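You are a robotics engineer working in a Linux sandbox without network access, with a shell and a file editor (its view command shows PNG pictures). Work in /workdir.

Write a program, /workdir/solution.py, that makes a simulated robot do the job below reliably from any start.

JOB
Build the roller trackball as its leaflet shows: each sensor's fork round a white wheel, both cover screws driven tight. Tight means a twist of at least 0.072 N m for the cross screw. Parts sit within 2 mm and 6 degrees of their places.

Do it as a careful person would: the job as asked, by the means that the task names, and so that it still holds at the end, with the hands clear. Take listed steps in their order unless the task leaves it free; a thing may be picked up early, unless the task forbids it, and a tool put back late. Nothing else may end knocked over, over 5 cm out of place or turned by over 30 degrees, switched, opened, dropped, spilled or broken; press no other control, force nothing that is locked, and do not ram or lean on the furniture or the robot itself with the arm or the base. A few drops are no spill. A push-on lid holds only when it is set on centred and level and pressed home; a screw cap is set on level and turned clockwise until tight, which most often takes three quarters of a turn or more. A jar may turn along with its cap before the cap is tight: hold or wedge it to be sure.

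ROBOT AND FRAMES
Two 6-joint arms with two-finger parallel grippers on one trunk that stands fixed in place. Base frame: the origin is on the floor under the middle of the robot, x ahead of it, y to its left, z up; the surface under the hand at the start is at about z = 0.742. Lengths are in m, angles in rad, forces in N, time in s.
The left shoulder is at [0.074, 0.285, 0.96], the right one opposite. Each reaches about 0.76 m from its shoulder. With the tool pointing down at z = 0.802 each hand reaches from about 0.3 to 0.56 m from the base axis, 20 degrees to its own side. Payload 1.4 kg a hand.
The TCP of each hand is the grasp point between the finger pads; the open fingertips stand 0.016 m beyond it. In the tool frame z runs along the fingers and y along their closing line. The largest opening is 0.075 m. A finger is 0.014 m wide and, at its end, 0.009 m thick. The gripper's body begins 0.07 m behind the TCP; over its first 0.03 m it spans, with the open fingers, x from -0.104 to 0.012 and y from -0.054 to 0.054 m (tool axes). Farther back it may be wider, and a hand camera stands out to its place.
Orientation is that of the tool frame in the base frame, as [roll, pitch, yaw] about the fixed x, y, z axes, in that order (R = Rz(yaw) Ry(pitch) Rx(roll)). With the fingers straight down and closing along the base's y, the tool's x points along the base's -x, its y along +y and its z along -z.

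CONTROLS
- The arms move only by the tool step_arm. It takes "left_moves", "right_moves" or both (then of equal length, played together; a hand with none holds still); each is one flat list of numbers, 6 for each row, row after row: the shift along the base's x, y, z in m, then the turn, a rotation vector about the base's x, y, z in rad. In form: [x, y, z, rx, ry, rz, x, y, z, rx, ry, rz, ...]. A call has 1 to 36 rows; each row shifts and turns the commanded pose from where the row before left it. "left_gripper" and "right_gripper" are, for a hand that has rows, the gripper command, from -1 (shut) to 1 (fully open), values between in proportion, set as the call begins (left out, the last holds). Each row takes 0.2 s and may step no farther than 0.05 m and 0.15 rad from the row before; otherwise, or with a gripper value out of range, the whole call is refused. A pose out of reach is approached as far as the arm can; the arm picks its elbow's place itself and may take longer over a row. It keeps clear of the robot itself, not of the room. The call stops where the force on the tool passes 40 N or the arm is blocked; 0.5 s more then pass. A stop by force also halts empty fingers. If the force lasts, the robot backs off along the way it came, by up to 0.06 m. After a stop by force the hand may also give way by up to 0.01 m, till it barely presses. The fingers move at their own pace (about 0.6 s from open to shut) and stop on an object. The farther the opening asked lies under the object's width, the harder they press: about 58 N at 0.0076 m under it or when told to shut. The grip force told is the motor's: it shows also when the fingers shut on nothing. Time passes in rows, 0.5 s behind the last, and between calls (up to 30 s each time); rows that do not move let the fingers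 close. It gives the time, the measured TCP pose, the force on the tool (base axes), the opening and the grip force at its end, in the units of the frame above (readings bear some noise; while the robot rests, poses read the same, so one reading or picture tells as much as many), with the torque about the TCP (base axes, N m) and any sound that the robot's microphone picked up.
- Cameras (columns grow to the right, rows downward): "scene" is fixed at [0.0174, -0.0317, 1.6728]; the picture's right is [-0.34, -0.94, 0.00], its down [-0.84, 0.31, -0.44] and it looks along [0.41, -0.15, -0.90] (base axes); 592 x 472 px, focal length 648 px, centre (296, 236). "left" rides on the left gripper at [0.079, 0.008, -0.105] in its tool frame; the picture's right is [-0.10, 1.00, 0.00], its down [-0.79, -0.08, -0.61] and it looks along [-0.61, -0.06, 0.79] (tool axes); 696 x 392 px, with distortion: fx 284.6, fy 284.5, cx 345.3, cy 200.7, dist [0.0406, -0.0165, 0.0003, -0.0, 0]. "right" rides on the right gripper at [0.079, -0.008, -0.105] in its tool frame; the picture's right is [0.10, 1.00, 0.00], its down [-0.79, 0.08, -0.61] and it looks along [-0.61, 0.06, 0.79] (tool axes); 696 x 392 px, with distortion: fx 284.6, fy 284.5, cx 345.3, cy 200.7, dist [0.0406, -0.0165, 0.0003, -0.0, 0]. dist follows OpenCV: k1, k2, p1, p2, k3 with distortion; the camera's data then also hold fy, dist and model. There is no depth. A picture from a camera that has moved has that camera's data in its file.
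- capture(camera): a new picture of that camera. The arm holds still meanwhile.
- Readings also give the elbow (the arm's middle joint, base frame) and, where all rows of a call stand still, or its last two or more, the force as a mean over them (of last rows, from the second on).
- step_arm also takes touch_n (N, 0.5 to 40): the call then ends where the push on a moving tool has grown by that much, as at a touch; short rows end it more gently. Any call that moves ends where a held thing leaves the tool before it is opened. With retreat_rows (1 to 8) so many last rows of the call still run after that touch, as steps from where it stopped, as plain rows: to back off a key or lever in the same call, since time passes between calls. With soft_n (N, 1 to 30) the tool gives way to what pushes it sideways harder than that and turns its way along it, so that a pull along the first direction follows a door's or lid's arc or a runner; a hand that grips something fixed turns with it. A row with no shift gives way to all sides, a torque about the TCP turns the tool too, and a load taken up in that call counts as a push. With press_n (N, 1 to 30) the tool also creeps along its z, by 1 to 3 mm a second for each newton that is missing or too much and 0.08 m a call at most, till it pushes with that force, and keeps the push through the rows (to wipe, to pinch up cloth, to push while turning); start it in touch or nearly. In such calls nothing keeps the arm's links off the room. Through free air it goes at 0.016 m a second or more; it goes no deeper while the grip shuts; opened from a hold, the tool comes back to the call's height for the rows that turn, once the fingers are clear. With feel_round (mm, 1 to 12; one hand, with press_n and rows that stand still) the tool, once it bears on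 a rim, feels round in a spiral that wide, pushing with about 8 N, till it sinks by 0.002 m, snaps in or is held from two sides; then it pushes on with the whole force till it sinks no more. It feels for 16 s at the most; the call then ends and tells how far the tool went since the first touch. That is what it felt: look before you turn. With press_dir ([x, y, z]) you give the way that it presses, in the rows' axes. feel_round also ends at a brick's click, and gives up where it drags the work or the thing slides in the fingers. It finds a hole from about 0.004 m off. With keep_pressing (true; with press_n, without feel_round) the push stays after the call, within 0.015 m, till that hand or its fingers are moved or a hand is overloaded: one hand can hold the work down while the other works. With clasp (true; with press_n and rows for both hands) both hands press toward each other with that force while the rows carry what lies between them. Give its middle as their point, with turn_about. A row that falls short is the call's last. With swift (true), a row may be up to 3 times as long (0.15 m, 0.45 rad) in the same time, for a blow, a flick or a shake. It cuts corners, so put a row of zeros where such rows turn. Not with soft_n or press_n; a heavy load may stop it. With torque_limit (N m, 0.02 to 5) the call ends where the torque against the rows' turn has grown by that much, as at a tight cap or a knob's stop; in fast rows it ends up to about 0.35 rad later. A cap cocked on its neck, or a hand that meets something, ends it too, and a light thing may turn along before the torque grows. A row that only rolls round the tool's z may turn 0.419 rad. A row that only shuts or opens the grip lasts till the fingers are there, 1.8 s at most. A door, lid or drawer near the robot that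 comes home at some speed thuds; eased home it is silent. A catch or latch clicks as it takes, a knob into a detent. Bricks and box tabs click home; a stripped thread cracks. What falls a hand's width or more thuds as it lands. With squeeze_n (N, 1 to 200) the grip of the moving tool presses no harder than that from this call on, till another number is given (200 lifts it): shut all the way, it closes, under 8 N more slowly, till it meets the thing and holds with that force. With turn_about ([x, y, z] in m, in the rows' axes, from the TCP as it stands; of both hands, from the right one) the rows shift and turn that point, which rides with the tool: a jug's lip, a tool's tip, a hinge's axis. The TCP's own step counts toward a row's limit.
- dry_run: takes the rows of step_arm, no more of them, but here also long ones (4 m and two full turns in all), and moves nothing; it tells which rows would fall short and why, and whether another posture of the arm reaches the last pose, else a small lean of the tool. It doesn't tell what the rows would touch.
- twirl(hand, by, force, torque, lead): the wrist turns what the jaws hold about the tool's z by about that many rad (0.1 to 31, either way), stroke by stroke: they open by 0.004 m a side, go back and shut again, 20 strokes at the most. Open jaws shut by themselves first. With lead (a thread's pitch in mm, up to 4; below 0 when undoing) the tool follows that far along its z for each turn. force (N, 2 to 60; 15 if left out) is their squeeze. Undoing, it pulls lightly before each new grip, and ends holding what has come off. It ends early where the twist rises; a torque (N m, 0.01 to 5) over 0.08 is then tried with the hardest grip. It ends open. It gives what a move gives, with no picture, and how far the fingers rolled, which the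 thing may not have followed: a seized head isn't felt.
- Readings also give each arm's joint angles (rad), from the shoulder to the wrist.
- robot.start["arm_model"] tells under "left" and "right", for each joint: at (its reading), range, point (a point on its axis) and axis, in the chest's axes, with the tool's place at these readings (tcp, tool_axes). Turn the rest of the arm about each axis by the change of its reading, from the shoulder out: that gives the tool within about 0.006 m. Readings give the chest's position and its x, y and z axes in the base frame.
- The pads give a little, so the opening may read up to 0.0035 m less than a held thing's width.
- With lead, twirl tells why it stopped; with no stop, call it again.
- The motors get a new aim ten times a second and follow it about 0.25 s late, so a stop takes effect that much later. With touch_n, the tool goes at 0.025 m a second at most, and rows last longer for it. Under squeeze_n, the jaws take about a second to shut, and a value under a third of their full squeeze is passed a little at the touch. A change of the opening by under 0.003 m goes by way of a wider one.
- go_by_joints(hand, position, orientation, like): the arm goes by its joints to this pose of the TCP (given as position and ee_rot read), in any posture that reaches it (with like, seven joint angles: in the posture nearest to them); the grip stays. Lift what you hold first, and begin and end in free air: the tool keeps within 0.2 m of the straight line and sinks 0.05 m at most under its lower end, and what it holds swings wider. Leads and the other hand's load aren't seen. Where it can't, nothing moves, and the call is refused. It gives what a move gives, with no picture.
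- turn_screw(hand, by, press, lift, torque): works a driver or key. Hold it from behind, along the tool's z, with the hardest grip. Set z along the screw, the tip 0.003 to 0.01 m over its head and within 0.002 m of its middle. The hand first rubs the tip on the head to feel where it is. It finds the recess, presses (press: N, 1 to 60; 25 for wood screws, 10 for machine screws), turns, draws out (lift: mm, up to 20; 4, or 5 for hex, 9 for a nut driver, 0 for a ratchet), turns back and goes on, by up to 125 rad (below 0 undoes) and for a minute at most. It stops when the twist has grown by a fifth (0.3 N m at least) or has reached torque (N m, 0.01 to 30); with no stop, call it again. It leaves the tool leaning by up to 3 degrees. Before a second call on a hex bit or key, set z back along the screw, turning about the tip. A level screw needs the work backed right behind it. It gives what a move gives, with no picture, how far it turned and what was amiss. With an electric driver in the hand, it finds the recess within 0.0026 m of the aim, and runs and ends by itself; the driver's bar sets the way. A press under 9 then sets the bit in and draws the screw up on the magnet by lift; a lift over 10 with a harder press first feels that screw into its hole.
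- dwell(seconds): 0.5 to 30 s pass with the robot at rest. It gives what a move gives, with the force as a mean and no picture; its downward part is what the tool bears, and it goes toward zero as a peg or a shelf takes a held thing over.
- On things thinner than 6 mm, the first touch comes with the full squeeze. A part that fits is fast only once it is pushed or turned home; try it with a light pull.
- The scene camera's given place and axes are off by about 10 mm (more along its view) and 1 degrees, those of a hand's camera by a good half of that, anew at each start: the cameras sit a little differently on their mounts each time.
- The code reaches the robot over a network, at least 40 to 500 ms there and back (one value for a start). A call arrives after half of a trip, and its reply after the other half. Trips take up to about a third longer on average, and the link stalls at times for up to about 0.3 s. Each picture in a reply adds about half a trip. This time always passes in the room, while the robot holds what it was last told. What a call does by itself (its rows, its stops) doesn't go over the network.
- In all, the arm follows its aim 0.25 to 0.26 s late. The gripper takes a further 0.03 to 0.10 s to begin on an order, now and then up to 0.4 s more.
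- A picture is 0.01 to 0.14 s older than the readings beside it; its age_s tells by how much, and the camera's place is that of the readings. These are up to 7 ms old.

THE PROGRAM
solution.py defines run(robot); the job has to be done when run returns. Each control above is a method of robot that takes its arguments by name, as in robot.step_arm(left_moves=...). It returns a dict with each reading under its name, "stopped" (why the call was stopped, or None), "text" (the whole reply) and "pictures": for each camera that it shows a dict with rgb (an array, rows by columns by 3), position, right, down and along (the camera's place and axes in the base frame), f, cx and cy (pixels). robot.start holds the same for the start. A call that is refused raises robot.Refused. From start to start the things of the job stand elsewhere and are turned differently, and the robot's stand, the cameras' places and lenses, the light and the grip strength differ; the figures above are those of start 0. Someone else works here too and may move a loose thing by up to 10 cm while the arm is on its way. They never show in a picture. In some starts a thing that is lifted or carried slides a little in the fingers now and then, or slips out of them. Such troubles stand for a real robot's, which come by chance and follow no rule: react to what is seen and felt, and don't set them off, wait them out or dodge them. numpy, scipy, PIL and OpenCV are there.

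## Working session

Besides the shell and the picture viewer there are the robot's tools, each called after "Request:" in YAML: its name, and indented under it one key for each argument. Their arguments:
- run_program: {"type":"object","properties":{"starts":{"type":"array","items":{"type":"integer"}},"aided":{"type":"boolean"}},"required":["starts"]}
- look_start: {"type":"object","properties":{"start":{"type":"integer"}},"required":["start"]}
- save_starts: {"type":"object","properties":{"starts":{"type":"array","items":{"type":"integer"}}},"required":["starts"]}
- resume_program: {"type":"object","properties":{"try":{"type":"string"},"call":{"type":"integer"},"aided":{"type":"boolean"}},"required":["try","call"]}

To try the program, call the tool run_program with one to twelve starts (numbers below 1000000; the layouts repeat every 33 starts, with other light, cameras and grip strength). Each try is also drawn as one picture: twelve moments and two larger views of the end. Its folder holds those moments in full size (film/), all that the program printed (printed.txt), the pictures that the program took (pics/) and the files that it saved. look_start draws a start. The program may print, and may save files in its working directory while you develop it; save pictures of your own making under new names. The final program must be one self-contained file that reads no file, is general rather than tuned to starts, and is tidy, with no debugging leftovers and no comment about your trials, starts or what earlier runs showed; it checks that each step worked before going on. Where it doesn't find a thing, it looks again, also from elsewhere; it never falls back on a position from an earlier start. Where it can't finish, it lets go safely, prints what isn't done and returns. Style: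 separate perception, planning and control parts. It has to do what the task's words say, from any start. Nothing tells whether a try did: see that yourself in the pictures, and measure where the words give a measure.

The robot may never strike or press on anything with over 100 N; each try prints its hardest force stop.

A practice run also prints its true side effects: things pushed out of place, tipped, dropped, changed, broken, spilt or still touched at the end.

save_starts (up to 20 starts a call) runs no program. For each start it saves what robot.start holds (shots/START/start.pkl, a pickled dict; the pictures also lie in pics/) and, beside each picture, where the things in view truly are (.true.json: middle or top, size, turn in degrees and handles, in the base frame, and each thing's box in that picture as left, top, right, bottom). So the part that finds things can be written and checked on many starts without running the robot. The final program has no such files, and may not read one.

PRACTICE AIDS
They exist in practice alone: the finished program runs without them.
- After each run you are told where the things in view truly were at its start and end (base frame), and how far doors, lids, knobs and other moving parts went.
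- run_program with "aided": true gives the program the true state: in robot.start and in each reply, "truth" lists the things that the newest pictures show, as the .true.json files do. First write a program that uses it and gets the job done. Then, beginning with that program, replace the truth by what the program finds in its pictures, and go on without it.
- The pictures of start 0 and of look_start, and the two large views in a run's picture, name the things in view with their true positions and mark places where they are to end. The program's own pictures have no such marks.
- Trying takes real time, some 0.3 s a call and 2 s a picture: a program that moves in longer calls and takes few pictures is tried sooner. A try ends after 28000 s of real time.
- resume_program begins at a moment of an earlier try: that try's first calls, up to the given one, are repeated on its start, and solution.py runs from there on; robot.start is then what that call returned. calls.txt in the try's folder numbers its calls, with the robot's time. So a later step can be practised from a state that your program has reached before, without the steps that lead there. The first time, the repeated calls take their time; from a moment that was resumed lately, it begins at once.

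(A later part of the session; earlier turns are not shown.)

```bash
cd /workdir && cat src/h_plan.py
```

```text
# ======================================================================================
# Planning
# ======================================================================================

class Trouble(Exception):
    """A step cannot go on as planned."""


def tool_down(x, y, z, yaw=0.0, pitch=0.0):
    """A tool's pose with the fingers down; a pitch (degrees) swings them away from the camera's side."""
    return flat(x, y, yaw * DEG, z) @ turn(y=np.pi - pitch * DEG)


def lattice(xs, ys, zs, spacing):
    """Points on the faces of a box, no farther apart than a spacing (all in mm), the face at its greatest z first."""
    axes = [np.linspace(high, low, int(abs(high - low) / spacing) + 2) for low, high in (zs, ys, xs)]
    points = np.array(list(itertools.product(*axes)))[:, ::-1]
    return points[((points == points.min(0)) | (points == points.max(0))).any(1)] * MM


@functools.lru_cache(maxsize=None)
def finger_skin(opening):
    """Points on the solid of the fingers, which is stepped and stouter than they look, at an opening in mm."""
    steps = [((-7, 6.5), 9.4, (8, 16), 3.5), ((-35, 6), 9.4, (4, 8), 3.5), ((-35, 6), 9.4, (-12, -4), 8),
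             ((-55, 6), 18.2, (-20, -12.5), 7), ((-92, 6), 24.4, (-56, -33), 13)]
    return np.vstack([lattice(xs, (way * opening / 2, way * (opening / 2 + thickness)), zs, spacing)
                      for xs, thickness, zs, spacing in steps for way in (1, -1)])


@functools.lru_cache(maxsize=None)
def body_skin(name):
    """Points on a hand's body, its wrist and its camera, in the tool's frame."""
    camera = lattice((54, 104), np.array([-25, 25]) + (8 if name == "left" else -8), (-130, -80), 26)
    return np.vstack([lattice((-104, 12), (-54, 54), (-100, -62), 25), lattice((-100, 45), (-60, 60), (-135, -100), 40),
                      lattice((-84, -4), (-40, 40), (-200, -135), 42), camera])


def hand_skin(name, opening):
    return np.vstack([finger_skin(opening), body_skin(name)])


class Grip:
    """A way to hold a thing: the tool's pose in its frame, and its width between the pads."""

    def __init__(self, frame, width, opening, cost=0.0):
        self.frame, self.width, self.opening, self.cost = frame, width, opening, cost


def pinch(point, depth, yaw, pitch, tilt=0.0):
    """The tool's pose that pinches a point (mm), with the fingertips reaching a depth below it."""
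    along = 15 - (depth - 5 * abs(np.sin(pitch * DEG))) / np.cos(pitch * DEG)
    return spot(*point, yaw) @ turn(x=tilt * DEG) @ turn(y=np.pi - pitch * DEG) @ spot(1, 0, -along)


@functools.lru_cache(maxsize=None)
def grips_of(shape):
    """The grips from above on each kind of part."""
    pitches, round_about = (-10, 0, 10, 20, 30, 40), range(0, 360, 15)
    if shape in (ENCODER, IDLER):
        grips = [(pinch((0, 0, 0), 4.5, yaw, pitch, tilt), 11.6, 7, abs(tilt) / 40)
                 for yaw in (0, 180) for pitch in pitches for tilt in (-24, -12, 0, 12, 24)]
    elif shape is SENSOR:
        grips = [(pinch((0, 0, 27.9 - reach / 2), reach / 2, yaw, pitch), 16 if yaw % 180 else 9.6, 7, (11 - reach) / 5)
                 for yaw in range(0, 360, 90) for pitch in pitches for reach in (7.5, 11)]
    elif shape is BALL:
        grips = [(pinch((0, 0, 0), 8, yaw, pitch), 50.4, 12, 0) for yaw in round_about for pitch in pitches]
    elif shape is COVER:
        grips = [(pinch((0, 0, 28.2), 3.0, yaw, pitch), 57.8, 10, 1 - np.cos(4 * yaw * DEG))
                 for yaw in round_about for pitch in pitches[:-1]]
    elif shape is SCREW:
        grips = [(pinch((0, 0, -2), 4, yaw, pitch), 9, 8, 0) for yaw in round_about for pitch in pitches]
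    elif shape is DRIVER:
        grips = [(pinch((-18, 0, 0), 7, 0, pitch), 26.5, 16, 0) for pitch in (-22, -15, -8, 0)]
    else:
        grips = [(pinch((*hole, 34.5), 5.5, yaw, pitch), 14, 10, 2 - 2 * abs(np.cos((yaw - 45) * DEG)))
                 for hole in SCREW_HOLES for yaw in round_about for pitch in pitches[:-1]]
    return [Grip(frame, width * MM, (width + margin) * MM, cost) for frame, width, margin, cost in grips
            if shape.gap(apply(frame, finger_skin(round(width + 2))), 2 * MM).min() > 0.6 * MM]


DRIVING_GRIP = Grip(spot(-50, 0, 0) @ turn(y=np.pi / 2) @ turn(z=np.pi / 2) @ spot(44, 0, 0), 28 * MM, 52 * MM)


def symmetries_of(shape):
    """The turns of a part that make no difference to how it sits."""
    spins = [turn(x=tilt * DEG) for tilt in (-24, -12, 0, 12, 24)]
    if shape in (ENCODER, IDLER):
        return spins + [turn(z=np.pi) @ spin for spin in spins if shape is IDLER]
    return [turn(z=yaw * DEG) for yaw in range(0, 360, {BALL: 15, SCREW: 15, COVER: 180}.get(shape, 360))]


class Planner:
    """Judges poses by reach and clearance, and chooses grips and ways."""

    ROOM = 14 * MM
    HOVER = 35 * MM
    SCREW_REACH = 0.37

    def __init__(self, world, survey):
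        self.world, self.survey = world, survey

    def clearance(self, points, skipped=()):
        """For each set of points, the least distance from the table and from the things on it."""
        cloud = points.reshape(-1, 3)
        heights = self.survey.heights[CHART.cells(cloud)]
        gaps = np.minimum((cloud[:, 2] - TABLE - heights) * np.where(heights > 0.04, 0.35, 1), self.ROOM)
        low = np.flatnonzero(cloud[:, 2] < TABLE + 0.09)
        for thing in self.world.things.values():
            if not isinstance(thing.root(), Hand) and thing not in skipped and thing.carrier not in skipped:
                gaps[low] = np.minimum(gaps[low], thing.shape.gap(apply(inverse(thing.where()), cloud[low]), self.ROOM))
        return gaps.reshape(points.shape[:-1]).min(-1)

    def reach_cost(self, hand, joints):
        """Grows toward the joints' limits and toward the robot's own stand; infinite beyond them."""
        read = hand.read_of(joints)
        leeway, costs = hand.chain.leeway(read), np.full(joints.shape[:-1], np.inf)
        within = leeway > 0.06
        points = apply(hand.chain.tool_at(read[within]), np.vstack([finger_skin(75)[::40], body_skin(hand.name)[::2]]))
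        stand = np.maximum(points[..., 0] - 0.17, points[..., 2] - 0.862).min(-1)
        costs[within] = (np.maximum(0.3 - leeway[within], 0) / 0.15) ** 2 \
            + np.where(stand > 0.008, (np.maximum(0.025 - stand, 0) / 0.012) ** 2, np.inf)
        return costs

    def ease(self, hand, tools, lift=HOVER):
        """The cost of reaching each of some tool poses from a height above it."""
        joints = hand.chain.solve(tools)
        costs = self.reach_cost(hand, joints)
        within = np.isfinite(costs)
        costs[within] = np.maximum(costs[within], self.reach_cost(hand, hand.chain.solve(shift(z=lift) @ tools[within])))
        return costs + (1 + tools[..., 2, 2]) * 8 + 0.15 * joints[..., 5] ** 2

    def room_cost(self, hand, tool, grip, thing):
        """The cost of the narrow places round a hand that takes or leaves a thing."""
        cloud = np.vstack([finger_skin(round(grip.width / MM)), hand_skin(hand.name, round(grip.opening / MM))])
        room = self.clearance(apply(tool, cloud), (thing,))
        return (max(6 * MM - room, 0) / (2 * MM)) ** 2 if room > 0.5 * MM else np.inf

    def takings(self, thing, hands=HANDS):
        """The (cost, hand, grip) by which a thing can be taken, or the grip that holds it now."""
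        if isinstance(thing.carrier, Hand):
            return [(0.0, thing.carrier, Grip(inverse(thing.frame), thing.grip.width, thing.grip.opening))]
        grips = grips_of(thing.shape)
        tools = thing.where() @ np.array([grip.frame for grip in grips])
        found = [(cost + grip.cost + self.room_cost(hand, tool, grip, thing), hand, grip)
                 for hand in (self.world.hands[name] for name in hands)
                 for cost, tool, grip in zip(self.ease(hand, tools), tools, grips) if cost < 12]
        return [taking for taking in found if np.isfinite(taking[0])]

    def transfer(self, thing, seats, extra=0.0, lift=HOVER, hands=HANDS):
        """The best (cost, hand, grip, seat's index) for bringing a thing to one of some seats."""
        seats = np.array(seats)
        options = [(cost, hand, grip, index) for taking, hand, grip in self.takings(thing, hands)
                   for index, cost in enumerate(taking + extra + self.ease(hand, seats @ grip.frame, lift)) if cost < np.inf]
        best = (np.inf, None, None, None)
        for cost, hand, grip, index in sorted(options, key=lambda option: option[0])[:400]:
            if cost < best[0] - 0.3:
                cost += self.room_cost(hand, seats[index] @ grip.frame, grip, thing)
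                best = min(best, (cost, hand, grip, index), key=lambda option: option[0])
        return best

    def free_poses(self, thing, places, yaws, margin):
        """The level poses, of some places and yaws, at which a thing has bare table under and round it."""
        free = self.survey.bare & (self.survey.heights == 0)
        for other in self.world.things.values():
            if other.carrier is None and other is not thing:
                free &= ~footprint(other)
        low, high = thing.shape.corners.min(0) - margin, thing.shape.corners.max(0) + margin
        base = np.array([(x, y, 0) for x in np.linspace(low[0], high[0], 17) for y in np.linspace(low[1], high[1], 17)])
        poses = np.array([flat(*place, yaw) for place in places for yaw in yaws])
        return poses[free[CHART.cells(apply(poses, base))].all(1)]

    def relay(self, thing, seat):
        """Where to stand a part down so that it can be taken anew by a grip that suits its seat."""
        places = itertools.product(np.arange(0.26, 0.47, 0.025), np.arange(-0.36, 0.15, 0.025))
        poses = self.free_poses(thing, places, np.arange(0, 360, 30) * DEG, 20 * MM)
        onward = np.full(len(poses), np.inf)
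        for hand, grip in itertools.product(self.world.hands.values(), grips_of(thing.shape)):
            cost = grip.cost + self.ease(hand, (seat @ grip.frame)[None])[0]
            if cost < 6 and len(poses):
                cost += self.room_cost(hand, seat @ grip.frame, grip, thing)
                onward = np.minimum(onward, cost + self.ease(hand, poses @ grip.frame))
        if not np.isfinite(onward).any():
            raise Trouble(f"no place to regrip the {thing.name}")
        return poses, onward + np.linalg.norm(poses[:, :2, 3] - thing.where()[:2, 3], axis=1) * 2

    def fitting_costs(self, thing, seat, moves):
        """The cost of bringing a part to its seat, for each of some ways in which the housing may be moved."""
        costs = np.full(len(moves), np.inf)
        takings = sorted(self.takings(thing), key=lambda taking: taking[0])
        for name in HANDS:
            hand, options = self.world.hands[name], []
            for cost, _, grip in [taking for taking in takings if taking[1] is hand][:16]:
                for symmetry in symmetries_of(thing.shape):
                    tool = seat @ symmetry @ grip.frame
                    options.append((cost + self.room_cost(hand, tool, grip, thing), tool))
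            for cost, tool in sorted(options, key=lambda option: option[0])[:30]:
                open_to_gain = cost < costs
                costs[open_to_gain] = np.minimum(costs[open_to_gain], cost + self.ease(hand, moves[open_to_gain] @ tool))
        return costs

    def stations(self, housing, groups):
        """Poses for the housing, its own first, and what the job costs at each; groups are (parts, seats)."""
        here = housing.where()
        places = [here[:2, 3], *itertools.product(np.arange(0.27, 0.42, 0.02), np.arange(-0.26, 0.0, 0.02))]
        poses = self.free_poses(housing, places, yaw_of(here) + np.arange(0, 360, 15) * DEG, 5 * MM)
        poses = np.array([here] + [here @ turn(z=k * np.pi / 2) for k in (1, 2, 3)] + list(poses[::1 + len(poses) // 400]))
        costs = np.where(self.screw_reach(poses) > self.SCREW_REACH, 2.0, 0.0)
        for parts, seats in groups:
            table = [[np.minimum(self.fitting_costs(part, here @ seat, poses @ inverse(here)), 8 if part.shape is SENSOR else 50)
                      for seat in seats] for part in parts]
            costs += np.min([sum(row[index] for row, index in zip(table, order))
                             for order in itertools.permutations(range(len(seats)), len(parts))], 0)
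        return poses, costs

    def screw_reach(self, poses):
        """How far the farther screw is from the right arm's base, for poses of the housing."""
        holes = apply(poses, np.c_[SCREW_HOLES, (0, 0)] * MM)
        return np.linalg.norm((holes - self.world.hands["right"].chain.base)[..., :2], axis=-1).max(-1)

    def vantage(self, place):
        """The hand, and its pose, for a close look at a place."""
        sights = [(x, z, yaw, pitch) for x in (0, 35, 70) for z in (60, 95, 130) for yaw in range(0, 360, 30)
                  for pitch in (-10, 10, 30)]
        tools = np.array([tool_down(*place, yaw, pitch) @ spot(-x, 0, -z) for x, z, yaw, pitch in sights])
        options = [(cost + z / 25 + x / 70 + 0.5 * (hand.name == "left"), hand, tool) for hand in self.world.hands.values()
                   for cost, tool, (x, z, _, _) in zip(self.ease(hand, tools, 0), tools, sights) if cost < np.inf]
        for _, hand, tool in sorted(options, key=lambda option: option[0]):
            if self.clearance(apply(tool, hand_skin(hand.name, 75))) > 0.9 * self.ROOM:
                return hand, tool
        raise Trouble("a place is out of sight")

    def lifted(self, hand, joints, height):
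        """Joint angles that raise the tool, drawing it in toward the shoulder where the reach needs it."""
        tool = hand.chain.tool_at(joints)
        inward = unit((hand.chain.base - tool[:3, 3]) * [1, 1, 0])
        tries = hand.chain.solve(np.array([pose(height * (UP + share * inward)) @ tool for share in (0, 0.4, 0.8, 1.4)]))
        return tries[(self.reach_cost(hand, tries) + [0, 0.5, 1, 1.5]).argmin()]

    def way(self, hand, goal):
        """Joint angles to pass through, from where a hand is to a goal, clear of everything."""
        start, opening = hand.joints(), round(hand.opening / MM)
        cloud = [hand_skin(hand.name, opening)[::2]]
        cloud += [apply(thing.frame, thing.shape.points[::1 + len(thing.shape.points) // 150])
                  for thing in self.world.things.values() if thing.carrier is hand]
        home = hand.chain.solve(pose(hand.chain.base) @ turn(z=(start[0] + goal[0]) / 2) @ tool_down(0.29, 0, 0.93))
        home[5] = (start[5] + goal[5]) / 2
        best, least = None, np.inf
        for height, detour in itertools.chain(itertools.product((0, 0.03, 0.06, 0.1), [[]]), [(0.04, [home])]):
            stations = [start, self.lifted(hand, start, height), *detour, self.lifted(hand, goal, height), goal] \
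                if height else [start, goal]
            path = np.vstack([np.linspace(a, b, 3 + int(np.abs(b - a).max() / 0.06)) for a, b in zip(stations, stations[1:])])
            room = self.clearance(apply(hand.chain.tool_at(path), np.vstack(cloud)))
            allowed = min(room[0], room[-1], self.ROOM)
            cost = 20 * height + len(detour) + np.maximum(allowed - room, 0).max() / (2 * MM) \
                + 100 * np.isinf(self.reach_cost(hand, path[2:-1])).any() + 100 * (room.min() < min(allowed, 2 * MM) - MM)
            if cost < least:
                best, least = stations[1:], cost
            if least <= 20 * (height + 0.03):
                break
        if least > 100:
            raise Trouble(f"no clear way for the {hand.name} hand")
        return best
```

```bash
cd /workdir && cat src/e_world.py src/b_shapes.py
```

```text
class Thing:
    """A thing's shape and its pose, in the base frame or on the thing or hand that carries it."""

    def __init__(self, name, shape, frame, carrier=None):
        self.name, self.shape, self.frame, self.carrier = name, shape, frame, carrier
        self.lost, self.grip = False, None

    def where(self):
        return self.frame if self.carrier is None else self.carrier.where() @ self.frame

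    def root(self):
        """The thing on the table, or the hand, that bears this one."""
        return self.carrier.root() if isinstance(self.carrier, Thing) else self.carrier or self

    def hand_over(self, carrier):
        """Changes the carrier and keeps the place."""
        self.frame = self.where() if carrier is None else inverse(carrier.where()) @ self.where()
        self.carrier = carrier

    def hold(self, hand, grip, place):
        """Takes the thing as gripped at a place; the jaws centre and square what they close on."""
        offset = step_of(inverse(hand.where()) @ place @ grip.frame) * [1, 0, 1, 0, 1, self.shape in (COVER, HOUSING)]
        self.carrier, self.frame, self.grip = hand, nudge(offset) @ inverse(grip.frame), grip

    def correct(self, step):
        self.frame = self.frame @ nudge(step)


class Hand:
    """Where a hand truly is: its joint readings, their errors, and its camera's true mount."""

    # A joint's error has a lasting part, a part that grows with its angle, and a passing part.
    LASTING = np.array([20, 30, 30, 50, 50, 60]) * 1e-3
    GROWING = np.array([25, 30, 30, 30, 30, 20]) * 1e-3
    PASSING = np.array([4, 6, 6, 6, 5, 5]) * 1e-3
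    USUAL = np.array([0.5, 0.5, 1.6, 1.0, 1.57, 0.0])

    def __init__(self, name, start):
        self.name = name
        self.chain = Chain(start["arm_model"][name], np.array(start["chest position"]))
        self.errors = np.zeros(18)
        self.note(start)
        self.last_seen = self.read
        data = start["pictures"][name]
        axes = Rotation.from_matrix(np.array([data["right"], data["down"], data["along"]]).T).as_matrix()
        self.mount = inverse(self.chain.tool_at(self.read)) @ pose(data["position"], axes)
        self.mount_spread = None
        self.gain = np.ones(3)

    def note(self, reply):
        tool = pose(reply[self.name + "_position"], Rotation.from_euler("xyz", reply[self.name + "_ee_rot"]).as_matrix())
        self.read, self.opening = self.chain.solve(tool), reply[self.name + "_width"]

    def true_of(self, read):
        return read + self.errors[:6] + self.errors[6:12] * (read - self.USUAL) + self.errors[12:]

    def read_of(self, joints):
        return (joints - self.errors[:6] - self.errors[12:] + self.errors[6:12] * self.USUAL) / (1 + self.errors[6:12])

    def joints(self):
        return self.true_of(self.read)

    def where(self):
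        return self.chain.tool_at(self.joints())

    def shape(self):
        return jaws(round(self.opening / MM * 2) / 2)

    def correct(self, step):
        self.errors += step

    def calibrate(self, picture):
        """Works out the camera's mount from how it sees the fingers."""
        guess, spread, starts = inverse(self.mount), self.mount_spread, [(0, 3)]
        if spread is None:
            spread = adjoint(self.mount) @ np.diag(np.square([4e-3, 4e-3, 10e-3, 0.01, 0.01, 0.01])) @ adjoint(self.mount).T
            starts = [(depth, 30) for depth in range(-18, 19, 6)]
        fit = max((refit(picture, self.shape(), guess, spread, (), -guess[:3, 2], reach, shift(z=depth * MM) @ guess)
                   for depth, reach in starts), key=lambda fit: fit.share)
        if fit.share > 0.52:
            self.mount = inverse(fit.frame)
            self.mount_spread = np.linalg.inv(np.linalg.inv(spread) + 0.5 * fit.information)


class View:
    """A picture together with the hand that took it and the readings of that moment."""

    def __init__(self, hand, picture):
        self.hand, self.picture = hand, picture
        self.read, self.jaws = hand.read, hand.shape()

    def open(self):
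        return open_pixels(self)

    def tints(self):
        return tints_of(self)

    def joints(self):
        return self.hand.true_of(self.read)

    def camera(self):
        return self.hand.chain.tool_at(self.joints()) @ self.hand.mount

    def shows(self, points):
        """Which of some points lie in the picture and not behind the hand's own fingers."""
        local = apply(inverse(self.camera()), points)
        pixels = self.picture.project(local)[None].astype(np.float32)
        return (cv2.remap(self.open, pixels, None, cv2.INTER_NEAREST)[0] > 0) & (local[:, 2] > 0.02)


class World:
    """What the program believes: a Kalman filter over the arms' errors and the things on the table."""

    LYING = np.array([0, 0, 0.2 * MM, 0.1 * DEG, 0.1 * DEG, 0])

    def __init__(self, start):
        self.hands = {name: Hand(name, start) for name in HANDS}
        self.things = {}
        self.slots = {}
        self.covariance = np.zeros((0, 0))
        for hand in self.hands.values():
            self.enrol(hand, np.r_[Hand.LASTING, Hand.GROWING, Hand.PASSING])

    def enrol(self, owner, spread):
        """Starts afresh the filter's estimate of a hand or a thing."""
        if owner not in self.slots:
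            self.slots[owner] = np.arange(len(spread)) + len(self.covariance)
            self.covariance = np.pad(self.covariance, (0, len(spread)))
        slot = self.slots[owner]
        self.covariance[slot], self.covariance[:, slot] = 0, 0
        self.covariance[slot, slot] = np.square(spread)

    def set_down(self, thing, slack=5 * MM):
        """Takes a thing as lying on the table, about where it is believed to be."""
        thing.hand_over(None)
        self.things[thing.name] = thing
        self.enrol(thing, np.hypot(self.LYING, [slack, slack, 0, 0, 0, slack * 10]))
        if thing.shape is DRIVER:
            self.loosen(thing, [0, 0, 1.5 * MM, 0, 2 * DEG, 0])
        if thing.shape is BALL:
            self.loosen(thing, [0, 0, 3 * MM, 0, 0, 0])

    def loosen(self, thing, spread):
        slot = self.slots[thing]
        self.covariance[slot, slot] += np.square(spread)

    def turn_over(self, thing, angle):
        """Turns the frame of a thing on the table about its upright axis, and its uncertainty with it."""
        slot, back = self.slots[thing], adjoint(turn(z=-angle))
        thing.frame = thing.frame @ turn(z=angle)
        self.covariance[slot] = back @ self.covariance[slot]
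        self.covariance[:, slot] = self.covariance[:, slot] @ back.T

    def age(self, view):
        """The passing part of an arm's errors fades as the arm moves on."""
        hand, slot = view.hand, self.slots[view.hand][12:]
        keep = np.exp(-np.abs(view.read - hand.last_seen).max() / 0.7 - 0.015)
        hand.last_seen = view.read
        hand.errors[12:] *= keep
        self.covariance[slot] *= keep
        self.covariance[:, slot] *= keep
        self.covariance[slot, slot] += (1 - keep ** 2) * Hand.PASSING ** 2

    def bodies(self, view, without=None):
        """Everything that may hide an edge, in the camera's frame."""
        back = inverse(view.camera())
        bodies = [(thing.shape, back @ thing.where()) for thing in self.things.values()
                  if without is None or thing.name != without.name]
        bodies += [(hand.shape(), back @ hand.where()) for hand in self.hands.values() if hand is not view.hand]
        return bodies + [(view.jaws, inverse(view.hand.mount))]

    def sensitivity(self, view, thing):
        """How the thing's pose in the picture changes with each entry of the filter."""
        matrix = np.zeros((6, len(self.covariance)))
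        if thing in self.slots:
            matrix[:, self.slots[thing]] = np.eye(6)
        chain, joints = view.hand.chain, view.joints()
        moving = adjoint(inverse(thing.frame) @ pose(chain.tool_at(joints)[:3, 3])) @ chain.jacobian(joints)
        matrix[:, self.slots[view.hand]] = -np.hstack([moving, moving * (view.read - Hand.USUAL), moving])
        return matrix

    def doubt(self, view, thing):
        """The covariance of a thing's pose in a picture, in the thing's own frame."""
        matrix = self.sensitivity(view, thing)
        return matrix @ self.covariance @ matrix.T + np.diag(np.square([0.1 * MM] * 3 + [0.05 * DEG] * 3))

    def match(self, view, thing, spread, start=None):
        """Fits a thing's shape to a picture, without changing any belief."""
        back = inverse(view.camera())
        guess = back @ thing.where()
        doubt = np.sqrt(np.diag(spread)[:3].max()) if np.ndim(spread) == 2 else max(spread[:3])
        reach = int(np.clip(2.5 * doubt * view.picture.focal[0] / np.linalg.norm(guess[:3, 3]), 3, 16))
        return refit(view.picture, thing.shape, guess, spread, self.bodies(view, thing), back[:3, 2],
                     reach if start is None else 3, start)

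    def observe(self, view, thing, start=None, least=0.45):
        """Updates the filter from a thing on the table; returns its fit if the picture shows it."""
        matrix, spread = self.sensitivity(view, thing), self.doubt(view, thing)
        fit = self.match(view, thing, spread, start)
        if fit.share < least or fit.count < 15:
            return None
        precision = np.linalg.inv(spread)
        gain = self.covariance @ matrix.T @ precision
        change = gain @ step_of(inverse(thing.frame) @ view.camera() @ fit.frame)
        self.covariance -= gain @ (spread - np.linalg.inv(precision + fit.information)) @ gain.T
        for owner, slot in self.slots.items():
            if getattr(owner, "carrier", None) is None:
                owner.correct(change[slot])
        return fit

    def inspect(self, view, thing, spread, least=0.33):
        """Updates a thing's pose on its carrier; returns its fit if the picture shows it."""
        fit = self.match(view, thing, spread)
        if fit.share < least or fit.count < 10:
            return None
        thing.frame = inverse(thing.carrier.where()) @ view.camera() @ fit.frame
        return fit


COLOURS = {name: np.array(rgb, float) for name, rgb in dict(
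    table=(.55, .65, .68), grey=(.33, .33, .35), white=(.85, .85, .82), green=(.1, .55, .22),
    black=(.06, .06, .06), finger=(.13, .13, .13), steel=(.62, .6, .56), seal=(.5, .08, .1),
    brass=(.8, .6, .15), blue=(.2, .4, .68), red=(.8, .08, .1), cream=(.92, .88, .78),
    ring=(.18, .18, .18), hollow=(.3, .36, .38), rubber=(.16, .14, .12), handle=(.15, .28, .62),
    zinc=(.3, .28, .26), chrome=(np.nan, np.nan, np.nan)).items()}


def cradle(floor, drop, material):
    """The pair of bearing seats that carries a roller along x."""
    side = [wall(7.95, 10.48, (-16.4, -12.0), floor, 18.95 - drop, (1.05, 1.3), material)]
    seat = [box((12.0, 16.4), (-7.95, 7.95), (floor, 10.3 - drop), material),
            wall(16.57, 18.9, (-7.04, 7.04), floor, 14.6 - drop, (0.8, 1.2), material)]
    seat += placed(side, yaw=90) + [(points * [1, -1, 1], material) for points, _ in placed(side, yaw=90)]
    return seat + placed(seat, yaw=180)


def housing_pieces():
    pieces = [box((-55, 55), (-55, 55), (0, 6.1), "grey")]
    socket = []
    for yaw, inner, half in ((0, 8.42, 7.9), (90, 5.38, 10.94), (180, 8.42, 7.9), (270, 5.38, 10.94)):
        pieces += placed([box((50.3, 56), (-56, 56), (0, 21.7), "grey"),
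                          box((50.3, 53), (-53, 53), (21.7, 25.4), "grey")], yaw=yaw)
        top = 11.06 if yaw == 270 else 17.0
        socket += placed([wall(inner, inner + 2.52, (-half, half), 6.1, top, (0.9, 0.9), "green")], yaw=yaw)
    for at in SCREW_HOLES:
        pieces += [rod([(6.1, 7), (41, 7)], "grey", at=at), rod([(40, 3.1), (41.02, 3.1)], "black", at=at, sides=12)]
    half = placed(cradle(6.1, 0, "white"), 0, 24) + placed(socket, 27, 41)
    return pieces + half + mirrored(half) + placed(cradle(6.1, 0, "white"), 16.97, -16.97, yaw=45)


def rest_pieces():
    pieces = [box((-112, 112), (-52, 52), (0, 5), "blue")]
    for x in REST_CRADLES:
        pieces += placed(cradle(5, 1.05, "blue"), x, -11.75, yaw=90)
    return pieces + [rod([(5, 6), (12, 6)], "blue", at=at) for at in REST_POSTS]


def roller_pieces(drum):
    pieces = [rod([(-12.15, 5.8), (12.15, 5.8)], drum, 0)]
    for way in (1, -1):
        pieces += [rod([(way * 12.15, 7.1), (way * 16.1, 7.1)], "steel", 0),
                   rod([(way * 12.12, 6.6), (way * 16.13, 6.6)], "seal", 0),
                   rod([(way * 14.0, 3.5), (way * 16.16, 3.5)], "steel", 0, sides=12)]
    return pieces


def cover_pieces():
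    holes = [rod([(22, 2.9), (23.12, 2.9)], "black", at=at, sides=12) for at in SCREW_HOLES]
    return holes + [box((-56, 56), (-56, 56), (0, 23.1), "cream"), rod([(23.1, 28.9), (31.2, 28.9)], "ring", sides=32),
                    rod([(23.1, 22.5), (31.22, 22.5)], "hollow", sides=32)]


def ball_pieces():
    return [rod([(25.2 * np.sin(a), 25.2 * np.cos(a)) for a in np.linspace(-1.45, 1.45, 15)], "red", sides=28)]


def finger_pieces(opening):
    """Both fingers in the tool's frame, at an opening in mm."""
    tip = [(3.44, 0.05, 15.05), (-6.09, 0.05, 14.87), (5.38, 2.35, 16.05), (-6.09, 2.35, 13.87),
           (-18.61, -0.05, -0.12), (-16.61, 3.35, -0.12)]
    knee = [(4.54, 2, -9.39), (4.24, 7.5, -9.39), (-27.1, 0.56, -9.39), (-19.1, 7.5, -9.39)]
    root = [(5, 3, -50), (-64.28, 3.23, -50), (5.7, 23.2, -50.3), (-52.3, 20, -50.3), (4, 26, -60),
            (-52.3, 23, -60), (4, 6, -58), (-64.28, 6, -58)]
    return [((np.array(points) + [0, opening / 2, 0]) * [1, way, 1], "finger")
            for way in (1, -1) for points in (tip + knee, knee + root)]


@functools.lru_cache(maxsize=None)
def jaws(opening):
    """The fingers and the palm, at an opening in mm."""
    return Shape(finger_pieces(opening) + [box((-104, 12), (-54, 54), (-100, -60), "finger")], 2)


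SCREW_HOLES = ((41.05, -41.05), (-41.05, 41.05))
REST_CRADLES = (-92.55, -41.24, 9.88)
REST_POSTS = ((56.3, -39.85), (98.3, -39.85))
COVER_FOOT = 21.7
BALL_HEIGHT = 37.7

HOUSING = Shape(housing_pieces())
REST = Shape(rest_pieces())
COVER = Shape(cover_pieces())
BALL = Shape(ball_pieces(), 3, 0.5)
CLOSED = Shape([box((-56, 56), (-56, 56), (0, COVER_FOOT), "grey")] + placed(cover_pieces(), z=COVER_FOOT)
               + placed(ball_pieces(), z=BALL_HEIGHT))
IDLER = Shape(roller_pieces("brass"), 1)
ENCODER = Shape(roller_pieces("steel") + [rod([(16.1, 2.2), (26, 2.2)], "steel", 0, sides=12),
                                          rod([(26, 10.15), (28, 10.15)], "white", 0, sides=24)], 1)
SENSOR = Shape([box((-7.8, 7.8), (-4.7, 2.75), (0, 27.1), "black"), box((-7.8, 7.8), (2.75, 4.7), (0, 27.6), "green"),
                box((-7, 7), (-4.7, 2.75), (27.1, 27.8), "green"), box((2.4, 6.2), (-11, -4.7), (8, 16.5), "black"),
                box((-6.2, -2.4), (-11, -4.7), (8, 16.5), "black")], 1, 0.8)
SCREW = Shape([rod([(-4, 4.4), (-0.8, 4.4), (0, 3.9)], "zinc"), rod([(-20, 2.5), (-4, 2.5)], "zinc")], 0.8, 0.7)
DRIVER = Shape([rod([(102, 0.8), (97.9, 3.05), (86.2, 3.05)], "rubber", 0, sides=10),
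                rod([(86.2, 3.05), (-0.7, 3.05)], "chrome", 0, sides=10),
                rod([(-0.7, 7.2), (-1.9, 11.2), (-6.9, 13.35), (-19.3, 11.9)], "handle", 0),
                rod([(-19.3, 11.9), (-24.7, 12.7)], "handle", 0),
                rod([(-24.7, 12.7), (-42, 15.9), (-56, 16.2), (-85.6, 16.3)], "rubber", 0),
                rod([(-85.6, 16.3), (-95, 15.9), (-100.2, 11), (-101.5, 8.6)], "handle", 0)], 2)


def spot(x, y, z, yaw=0.0):
    """A level pose from millimetres and degrees."""
    return flat(x * MM, y * MM, yaw * DEG, z * MM)


# Where the parts wait on the blue rest, and where they belong in the housing.
ROLLER_RESTS = [spot(x, -11.75, 17.2, 90) for x in REST_CRADLES]
SCREW_RESTS = [spot(x, y, 25.5) for x, y in REST_POSTS]
BALL_REST = spot(78.3, 24.2, 32.6)
ENCODER_SEATS = [spot(0, 24, 17.8), spot(-24, 0, 17.8, -90)]
IDLER_SEAT = spot(16.97, -16.97, 17.8, 45)
SENSOR_SEATS = [spot(27, 41, 6.1), spot(-41, -27, 6.1, 90)]
BALL_SEAT = spot(0, 0, BALL_HEIGHT)
COVER_SEAT = spot(0, 0, COVER_FOOT)
SCREW_SEATS = [spot(*hole, 53) for hole in SCREW_HOLES]
DRIVER_TIP = np.array([102 * MM, 0, 0])


LYING_DRIVER = spot(0, 0, 14) @ turn(y=4 * DEG)

LOADED_REST = Shape(rest_pieces() + [(apply(frame, points * MM) / MM, material) for shape, frame in zip(
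    (ENCODER, ENCODER, IDLER), ROLLER_RESTS) for points, material in shape.pieces])
```

```bash
cd /workdir && cat tmp/x_drive.py dev/harness.py dev/trailer.py dev/build.sh
```

```text
housing=job.things['housing'];driver=job.things['driver'];arm=job.use(job.world.hands['right']);E6=np.eye(6)[5];E2=np.eye(6)[1]
def truth(p):
    r=tap.log[-1][3];T=[t for t in r.get('truth',[]) if 'screw' in t['name'] and 'driver' not in t['name']]
    T=sorted(T,key=lambda t:np.linalg.norm(np.array(t['centre'])-p))
    return (T[0]['centre'][2],T[0]['yaw']) if T else None
for k in sorted((0,1),key=lambda k:np.linalg.norm((job.things[f'screw {k+1}'].where()[:3,3]-arm.chain.base)[:2])):
    screw=job.things[f'screw {k+1}']
    head=screw.where()[:3,3];out=unit((head-arm.chain.base)*[1,1,0]);yaw=np.arctan2(out[1],out[0])/DEG
    tip=lambda:apply(driver.frame,DRIVER_TIP)
    aim=np.zeros(3);misses=0
    def goal(h,aside=0):
        T=tool_down(0,0,0,yaw+90);T[:3,3]=screw.where()[:3,3]+aim+aside+h*UP-T[:3,:3]@tip();return T
    at=lambda:apply(driver.where(),DRIVER_TIP)-screw.where()[:3,3]
    rel=lambda:f"{at()/MM}"
    job.travel(arm,goal(.02));job.check_held(job.look(arm,housing),driver,fresh=True);say('reach, truth',truth(head))
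    done=False;first=arm.chain.solve(goal(0))[0]>.6;engaged=False
    for stroke in range(22):
        aside=0 if engaged else .7*MM*np.sqrt(misses)*np.array([np.cos(2.4*misses),np.sin(2.4*misses),0])
        if not engaged:
            arm.slide(arm.poised(goal(0,aside),3*MM));v=job.look(arm,housing);job.check_held(v,driver,fresh=stroke==0)
        c0=tap.calls;arm.trim(goal(-.5*MM,aside),tip(),.01,.45*MM,landing=True);s=f'aimed({tap.calls-c0}) '+rel()
        e,sl=arm.misfit(goal(-3.5*MM),tip(),0)
        path=[arm.hand.joints()+E2*x*e[2]/sl[2,1] for x in eased(5)]
        C,_,ways,slack=arm.lead(path)
        arm.send(C+[C[-1]]);s+=' landed '+rel()
        C,_,ways,slack=arm.lead([arm.hand.joints()+E2*1e-3]);P=arm.pressing(7,tip());base=C[-1]+P
        arm.send([C[-1]+P/2,base,base]);s+=' pushed '+rel();start=at()
        rim=arm.hand.where();down=(arm.chain.solve(shift(z=-1*MM)@rim)-arm.chain.solve(rim))
        q0=arm.hand.read[5];ang=0;step=3.2 if aim[2]>-2.9*MM else .2;lags=[];base[5]=q0
        while ang<3.15:
            n=max(1,int(step/.14));rows=[base+E6*(ang+step*(i+1)/n)+down*(ang+step*(i+1)/n)*.8/6.28 for i in range(n)];ang+=step
            arm.send(rows+[rows[-1]]);r=tap.log[-1][3];lag=(q0+ang-arm.hand.read[5])*1e3
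            lags.append(f"{lag:.0f}/{at()[2]/MM:.1f}")
            extra={a:b for a,b in r.items() if not a.startswith(('left_','right_','chest','right joints allow')) and a not in('text','pictures','stopped','truth','time')}
            if extra: say(extra)
            if lag>30: step=.04
            if lag>(80 if first else 40) or extra or len(lags)>50: done=True;break
            if at()[2]<aim[2]-5*MM: break
        end=at();engaged=-4.8*MM<end[2]-aim[2]<-1.7*MM and np.linalg.norm((end-start)[:2])<3.5*MM
        v=arm.view();say(stroke,s,'|',' '.join(lags),rel(),truth(head),engaged)
        if engaged: aim[:2]=start[:2];aim[2]=(aim[2]-.4*MM+end[2]+3*MM)/2;misses=0
        else:
            misses+=1
            if end[2]-aim[2]>-1.7*MM: aim[2]-=.3*MM
        arm.follow([arm.hand.joints()])
        if done: break
        if engaged:
            e,sl=arm.misfit(goal(3*MM),tip(),0);up=[arm.hand.joints()+E2*x*e[2]/sl[2,1] for x in eased(3)]
            arm.follow(up+[up[-1]]+[up[-1]+E6*x*(arm.chain.solve(goal(0))[5]-up[-1][5]) for x in eased(14)])
        else:
            arm.rise(aim[2]+6*MM-at()[2]);arm.swing([arm.chain.solve(goal(6*MM))])
    arm.rise(.02);job.look(arm,housing);say(truth(head))
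"""Dev wrapper: logs replies and fits, checkpoints each step, resumes from a checkpoint."""
import pickle,time,traceback,io,numpy as np,os
def dump(g,obj,f):
    shapes={id(v):k for k,v in g.items() if isinstance(v,g['Shape'])}
    class P(pickle.Pickler):
        def persistent_id(s,o):
            if isinstance(o,g['Shape']) and id(o) in shapes: return 'g:'+shapes[id(o)]
            if isinstance(o,type) and g.get(o.__name__) is o and o.__module__==g['Shape'].__module__: return 'g:'+o.__name__
            if isinstance(o,Tap): return 'robot'
            if isinstance(o,g['View']): return 'none'
    P(f,protocol=4).dump(obj)
def load(g,f,robot=None):
    class U(pickle.Unpickler):
        def persistent_load(s,k): return robot if k=='robot' else None if k=='none' else g[k[2:]]
    return U(f).load()
class Tap:
    def __init__(s,robot,calls=0): s.robot=robot;s.start=robot.start;s.Refused=robot.Refused;s.calls=calls;s.log=[];s.pics=0;s.t=0
    def __getattr__(s,n):
        def f(**k):
            r=getattr(s.robot,n)(**k);s.calls+=1;s.t=r.get('time',s.t)
            if n=='capture': s.pics+=1
            s.log.append((s.calls,n,k,r))
            if n not in('capture','step_arm') or r.get('stopped'): say(f"#{s.calls} {n}: {r.get('stopped')} "+str({a:b for a,b in r.items() if not a.startswith(('left_','right_','chest')) and a not in('text','pictures','stopped','truth')})[:500])
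            return r
        return f
OUT=[]
def say(*a): OUT.append(' '.join(map(str,a)));open('trace.txt','a').write(OUT[-1]+'\n')
def watch(g,tap,fits):
    np.set_printoptions(precision=1,suppress=True,linewidth=200);MM=1e-3;DEG=np.pi/180
    def six(v): return '['+' '.join(f'{x:.1f}' for x in v/np.array([MM]*3+[DEG]*3))+']'
    g['six']=six;g['say']=say
    W=g['World'];A=g['Arm'];H=g['Handler']
    def wrap(C,n,after,before=None):
        o=getattr(C,n);o=getattr(o,'orig',o)
        def f(*a,**k):
            b=before(*a,**k) if before else None
            try: r=o(*a,**k)
            except Exception:
                if n=='check_held': after(None,b,*a,**k)
                raise
            after(r,b,*a,**k);return r
        f.orig=o;setattr(C,n,f)
    last={};recent=[]
    def m(r,b,s,view,thing,spread,start=None):
        recent.append(r);back=g['inverse'](view.camera());last.update(fit=r,guess=back@thing.where(),bodies=s.bodies(view,thing),up=back[:3,2],spread=spread)
    wrap(W,'match',m)
    def note(kind):
        def f(r,b,s,view,thing,*a,**k):
            F=last['fit'];c=getattr(view,'call',0)
            say(f"  #{c} {kind} {thing.name} {'ok' if r else 'FAIL'} {F.share:.2f} n{F.count:.0f} {six(g['step_of'](g['inverse'](last['guess'])@F.frame))}")
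            keep(view,thing,F.frame)
        return f
    def keep(view,thing,frame):
            fits.append(dict(call=getattr(view,'call',0),name=thing.name,shape=thing.shape,frame=frame,guess=last['guess'],spread=last['spread'],up=last['up'],bodies=[(x if x is not view.jaws and len(x.pieces)!=5 else ('jaws',float(np.abs(x.pieces[0][0][:,1]).min()*2+.1)),y) for x,y in last['bodies']],gain=view.hand.gain,hand=view.hand.name))
    wrap(W,'observe',note('obs'));wrap(W,'inspect',note('ins'))
    def held(r,b,s,view,thing,*a,**k):
        d=g['step_of'](b[1]@thing.frame@g['inverse'](b[0])@g['inverse'](b[1]));say(f"  #{view.call} held {thing.name} "+' | '.join(f'{x.share:.2f} n{x.count:.0f}' for x in (recent[-2:] if thing.shape is not g['SCREW'] else [max(recent[-21:],key=lambda f:f.count)]))+(f' -> {six(d)}' if np.abs(d).max()>1e-9 else ''));keep(view,thing,g['inverse'](view.camera())@thing.where())
    wrap(H,'check_held',held,lambda s,view,thing,*a,**k:(thing.frame,g['spot'](0,0,-11)))
    wrap(A,'view',lambda r,b,s:setattr(r,'call',tap.calls))
    def fo(r,b,s,path,push=0.,opening=None):
        e=g['gap_between'](s.chain.tool_at(path[-1]),s.hand.where());say(f"  #{tap.calls} {s.name[0]} move{len(path)}{' push' if push else ''} err {six(e)} at {s.hand.where()[:3,3]/MM}")
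    wrap(A,'follow',fo)
    wrap(A,'set_jaws',lambda r,b,s,o,**k:say(f"  #{tap.calls} jaws {o} -> {s.hand.opening/MM:.1f} {tap.log[-1][3].get(s.name+'_finger_force')}N"))
    def rel(s,arm,thing,carrier): 
        if carrier is not None: say(f"  release {thing.name} at {six(g['step_of'](g['inverse'](carrier.where())@thing.where()))}")
    wrap(H,'release',lambda *a,**k:0,rel)
    wrap(H,'take',lambda *a,**k:0,lambda s,hand,thing,grip,*a,**k:say(f"  take {thing.name} {hand.name} tool z {(thing.where()@grip.frame)[:3,2].round(2).tolist()} x {(thing.where()@grip.frame)[:3,0].round(2).tolist()}"))
    wrap(g['Survey'],'identify',lambda r,b,s,view,shape,place,*a:say(f'  #{view.call} identify {place/MM} {r.share:.2f} n{r.count:.0f}'))
def run(g,robot,resume=None,stop=99,extra=None,skip=()):
    t0=time.time();fits=[];first=0;i=-1;name=''
    if resume:
        calls=int(os.path.basename(resume).split('_')[2][:-4]);first=int(os.path.basename(resume).split('_')[1])
        tap=Tap(robot,calls);job=load(g,open(resume,'rb'),tap);job.survey.views=[]
    else: tap=Tap(robot);job=g['Job'](tap)
    watch(g,tap,fits)
    try:
        for i,(name,step) in enumerate(job.steps()):
            if i<first or i in skip: continue
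            with open(f'ck_{i}_{tap.calls}.pkl','wb') as f: dump(g,job,f)
            if i>=stop: break
            say(f'== {i} {name} (call {tap.calls}, t {tap.t:.0f}, real {time.time()-t0:.0f})')
            (job.attempt(name,step) if hasattr(job,'attempt') else step())
        else:
            with open(f'ck_{max(i+1,first)}_{tap.calls}.pkl','wb') as f: dump(g,job,f)
        if extra: exec(open(extra).read(),dict(g,job=job,tap=tap))
        print(f'reached the end: {tap.calls} calls, {tap.pics} pictures, t {tap.t:.0f}, real {time.time()-t0:.0f}')
    except Exception as e:
        say(traceback.format_exc());print('FAILED in',i,name,repr(e)[:200],'call',tap.calls)
    finally:
        with open('end.pkl','wb') as f: dump(g,job,f)
        with open('fits.pkl','wb') as f: dump(g,fits,f)
        import cv2
        for c,n,k,r in tap.log:
            for p in r.get('pictures',{}).values(): p['rgb']=cv2.imencode('.png',p['rgb'])[1] if p['rgb'].ndim==3 else p['rgb']
        pickle.dump(([{k:v for k,v in tap.start.items()}],tap.log),open('log.pkl','wb'))


# ---- development only ----
import sys as _sys
_sys.path.insert(0, "/workdir/dev")
import harness as _harness
def run(robot):
    _harness.run(globals(), robot, **_DEV)
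#!/bin/bash
# usage: dev/build.sh 'dict(resume=...,stop=...)'   (no argument: dev build from the start)
cd /workdir; cat src/[a-y]_*.py dev/trailer.py > solution.py; echo "_DEV = ${1:-dict()}" >> solution.py; python -m py_compile solution.py && python -m pyflakes solution.py 2>/dev/null | grep -v "import" | head
```

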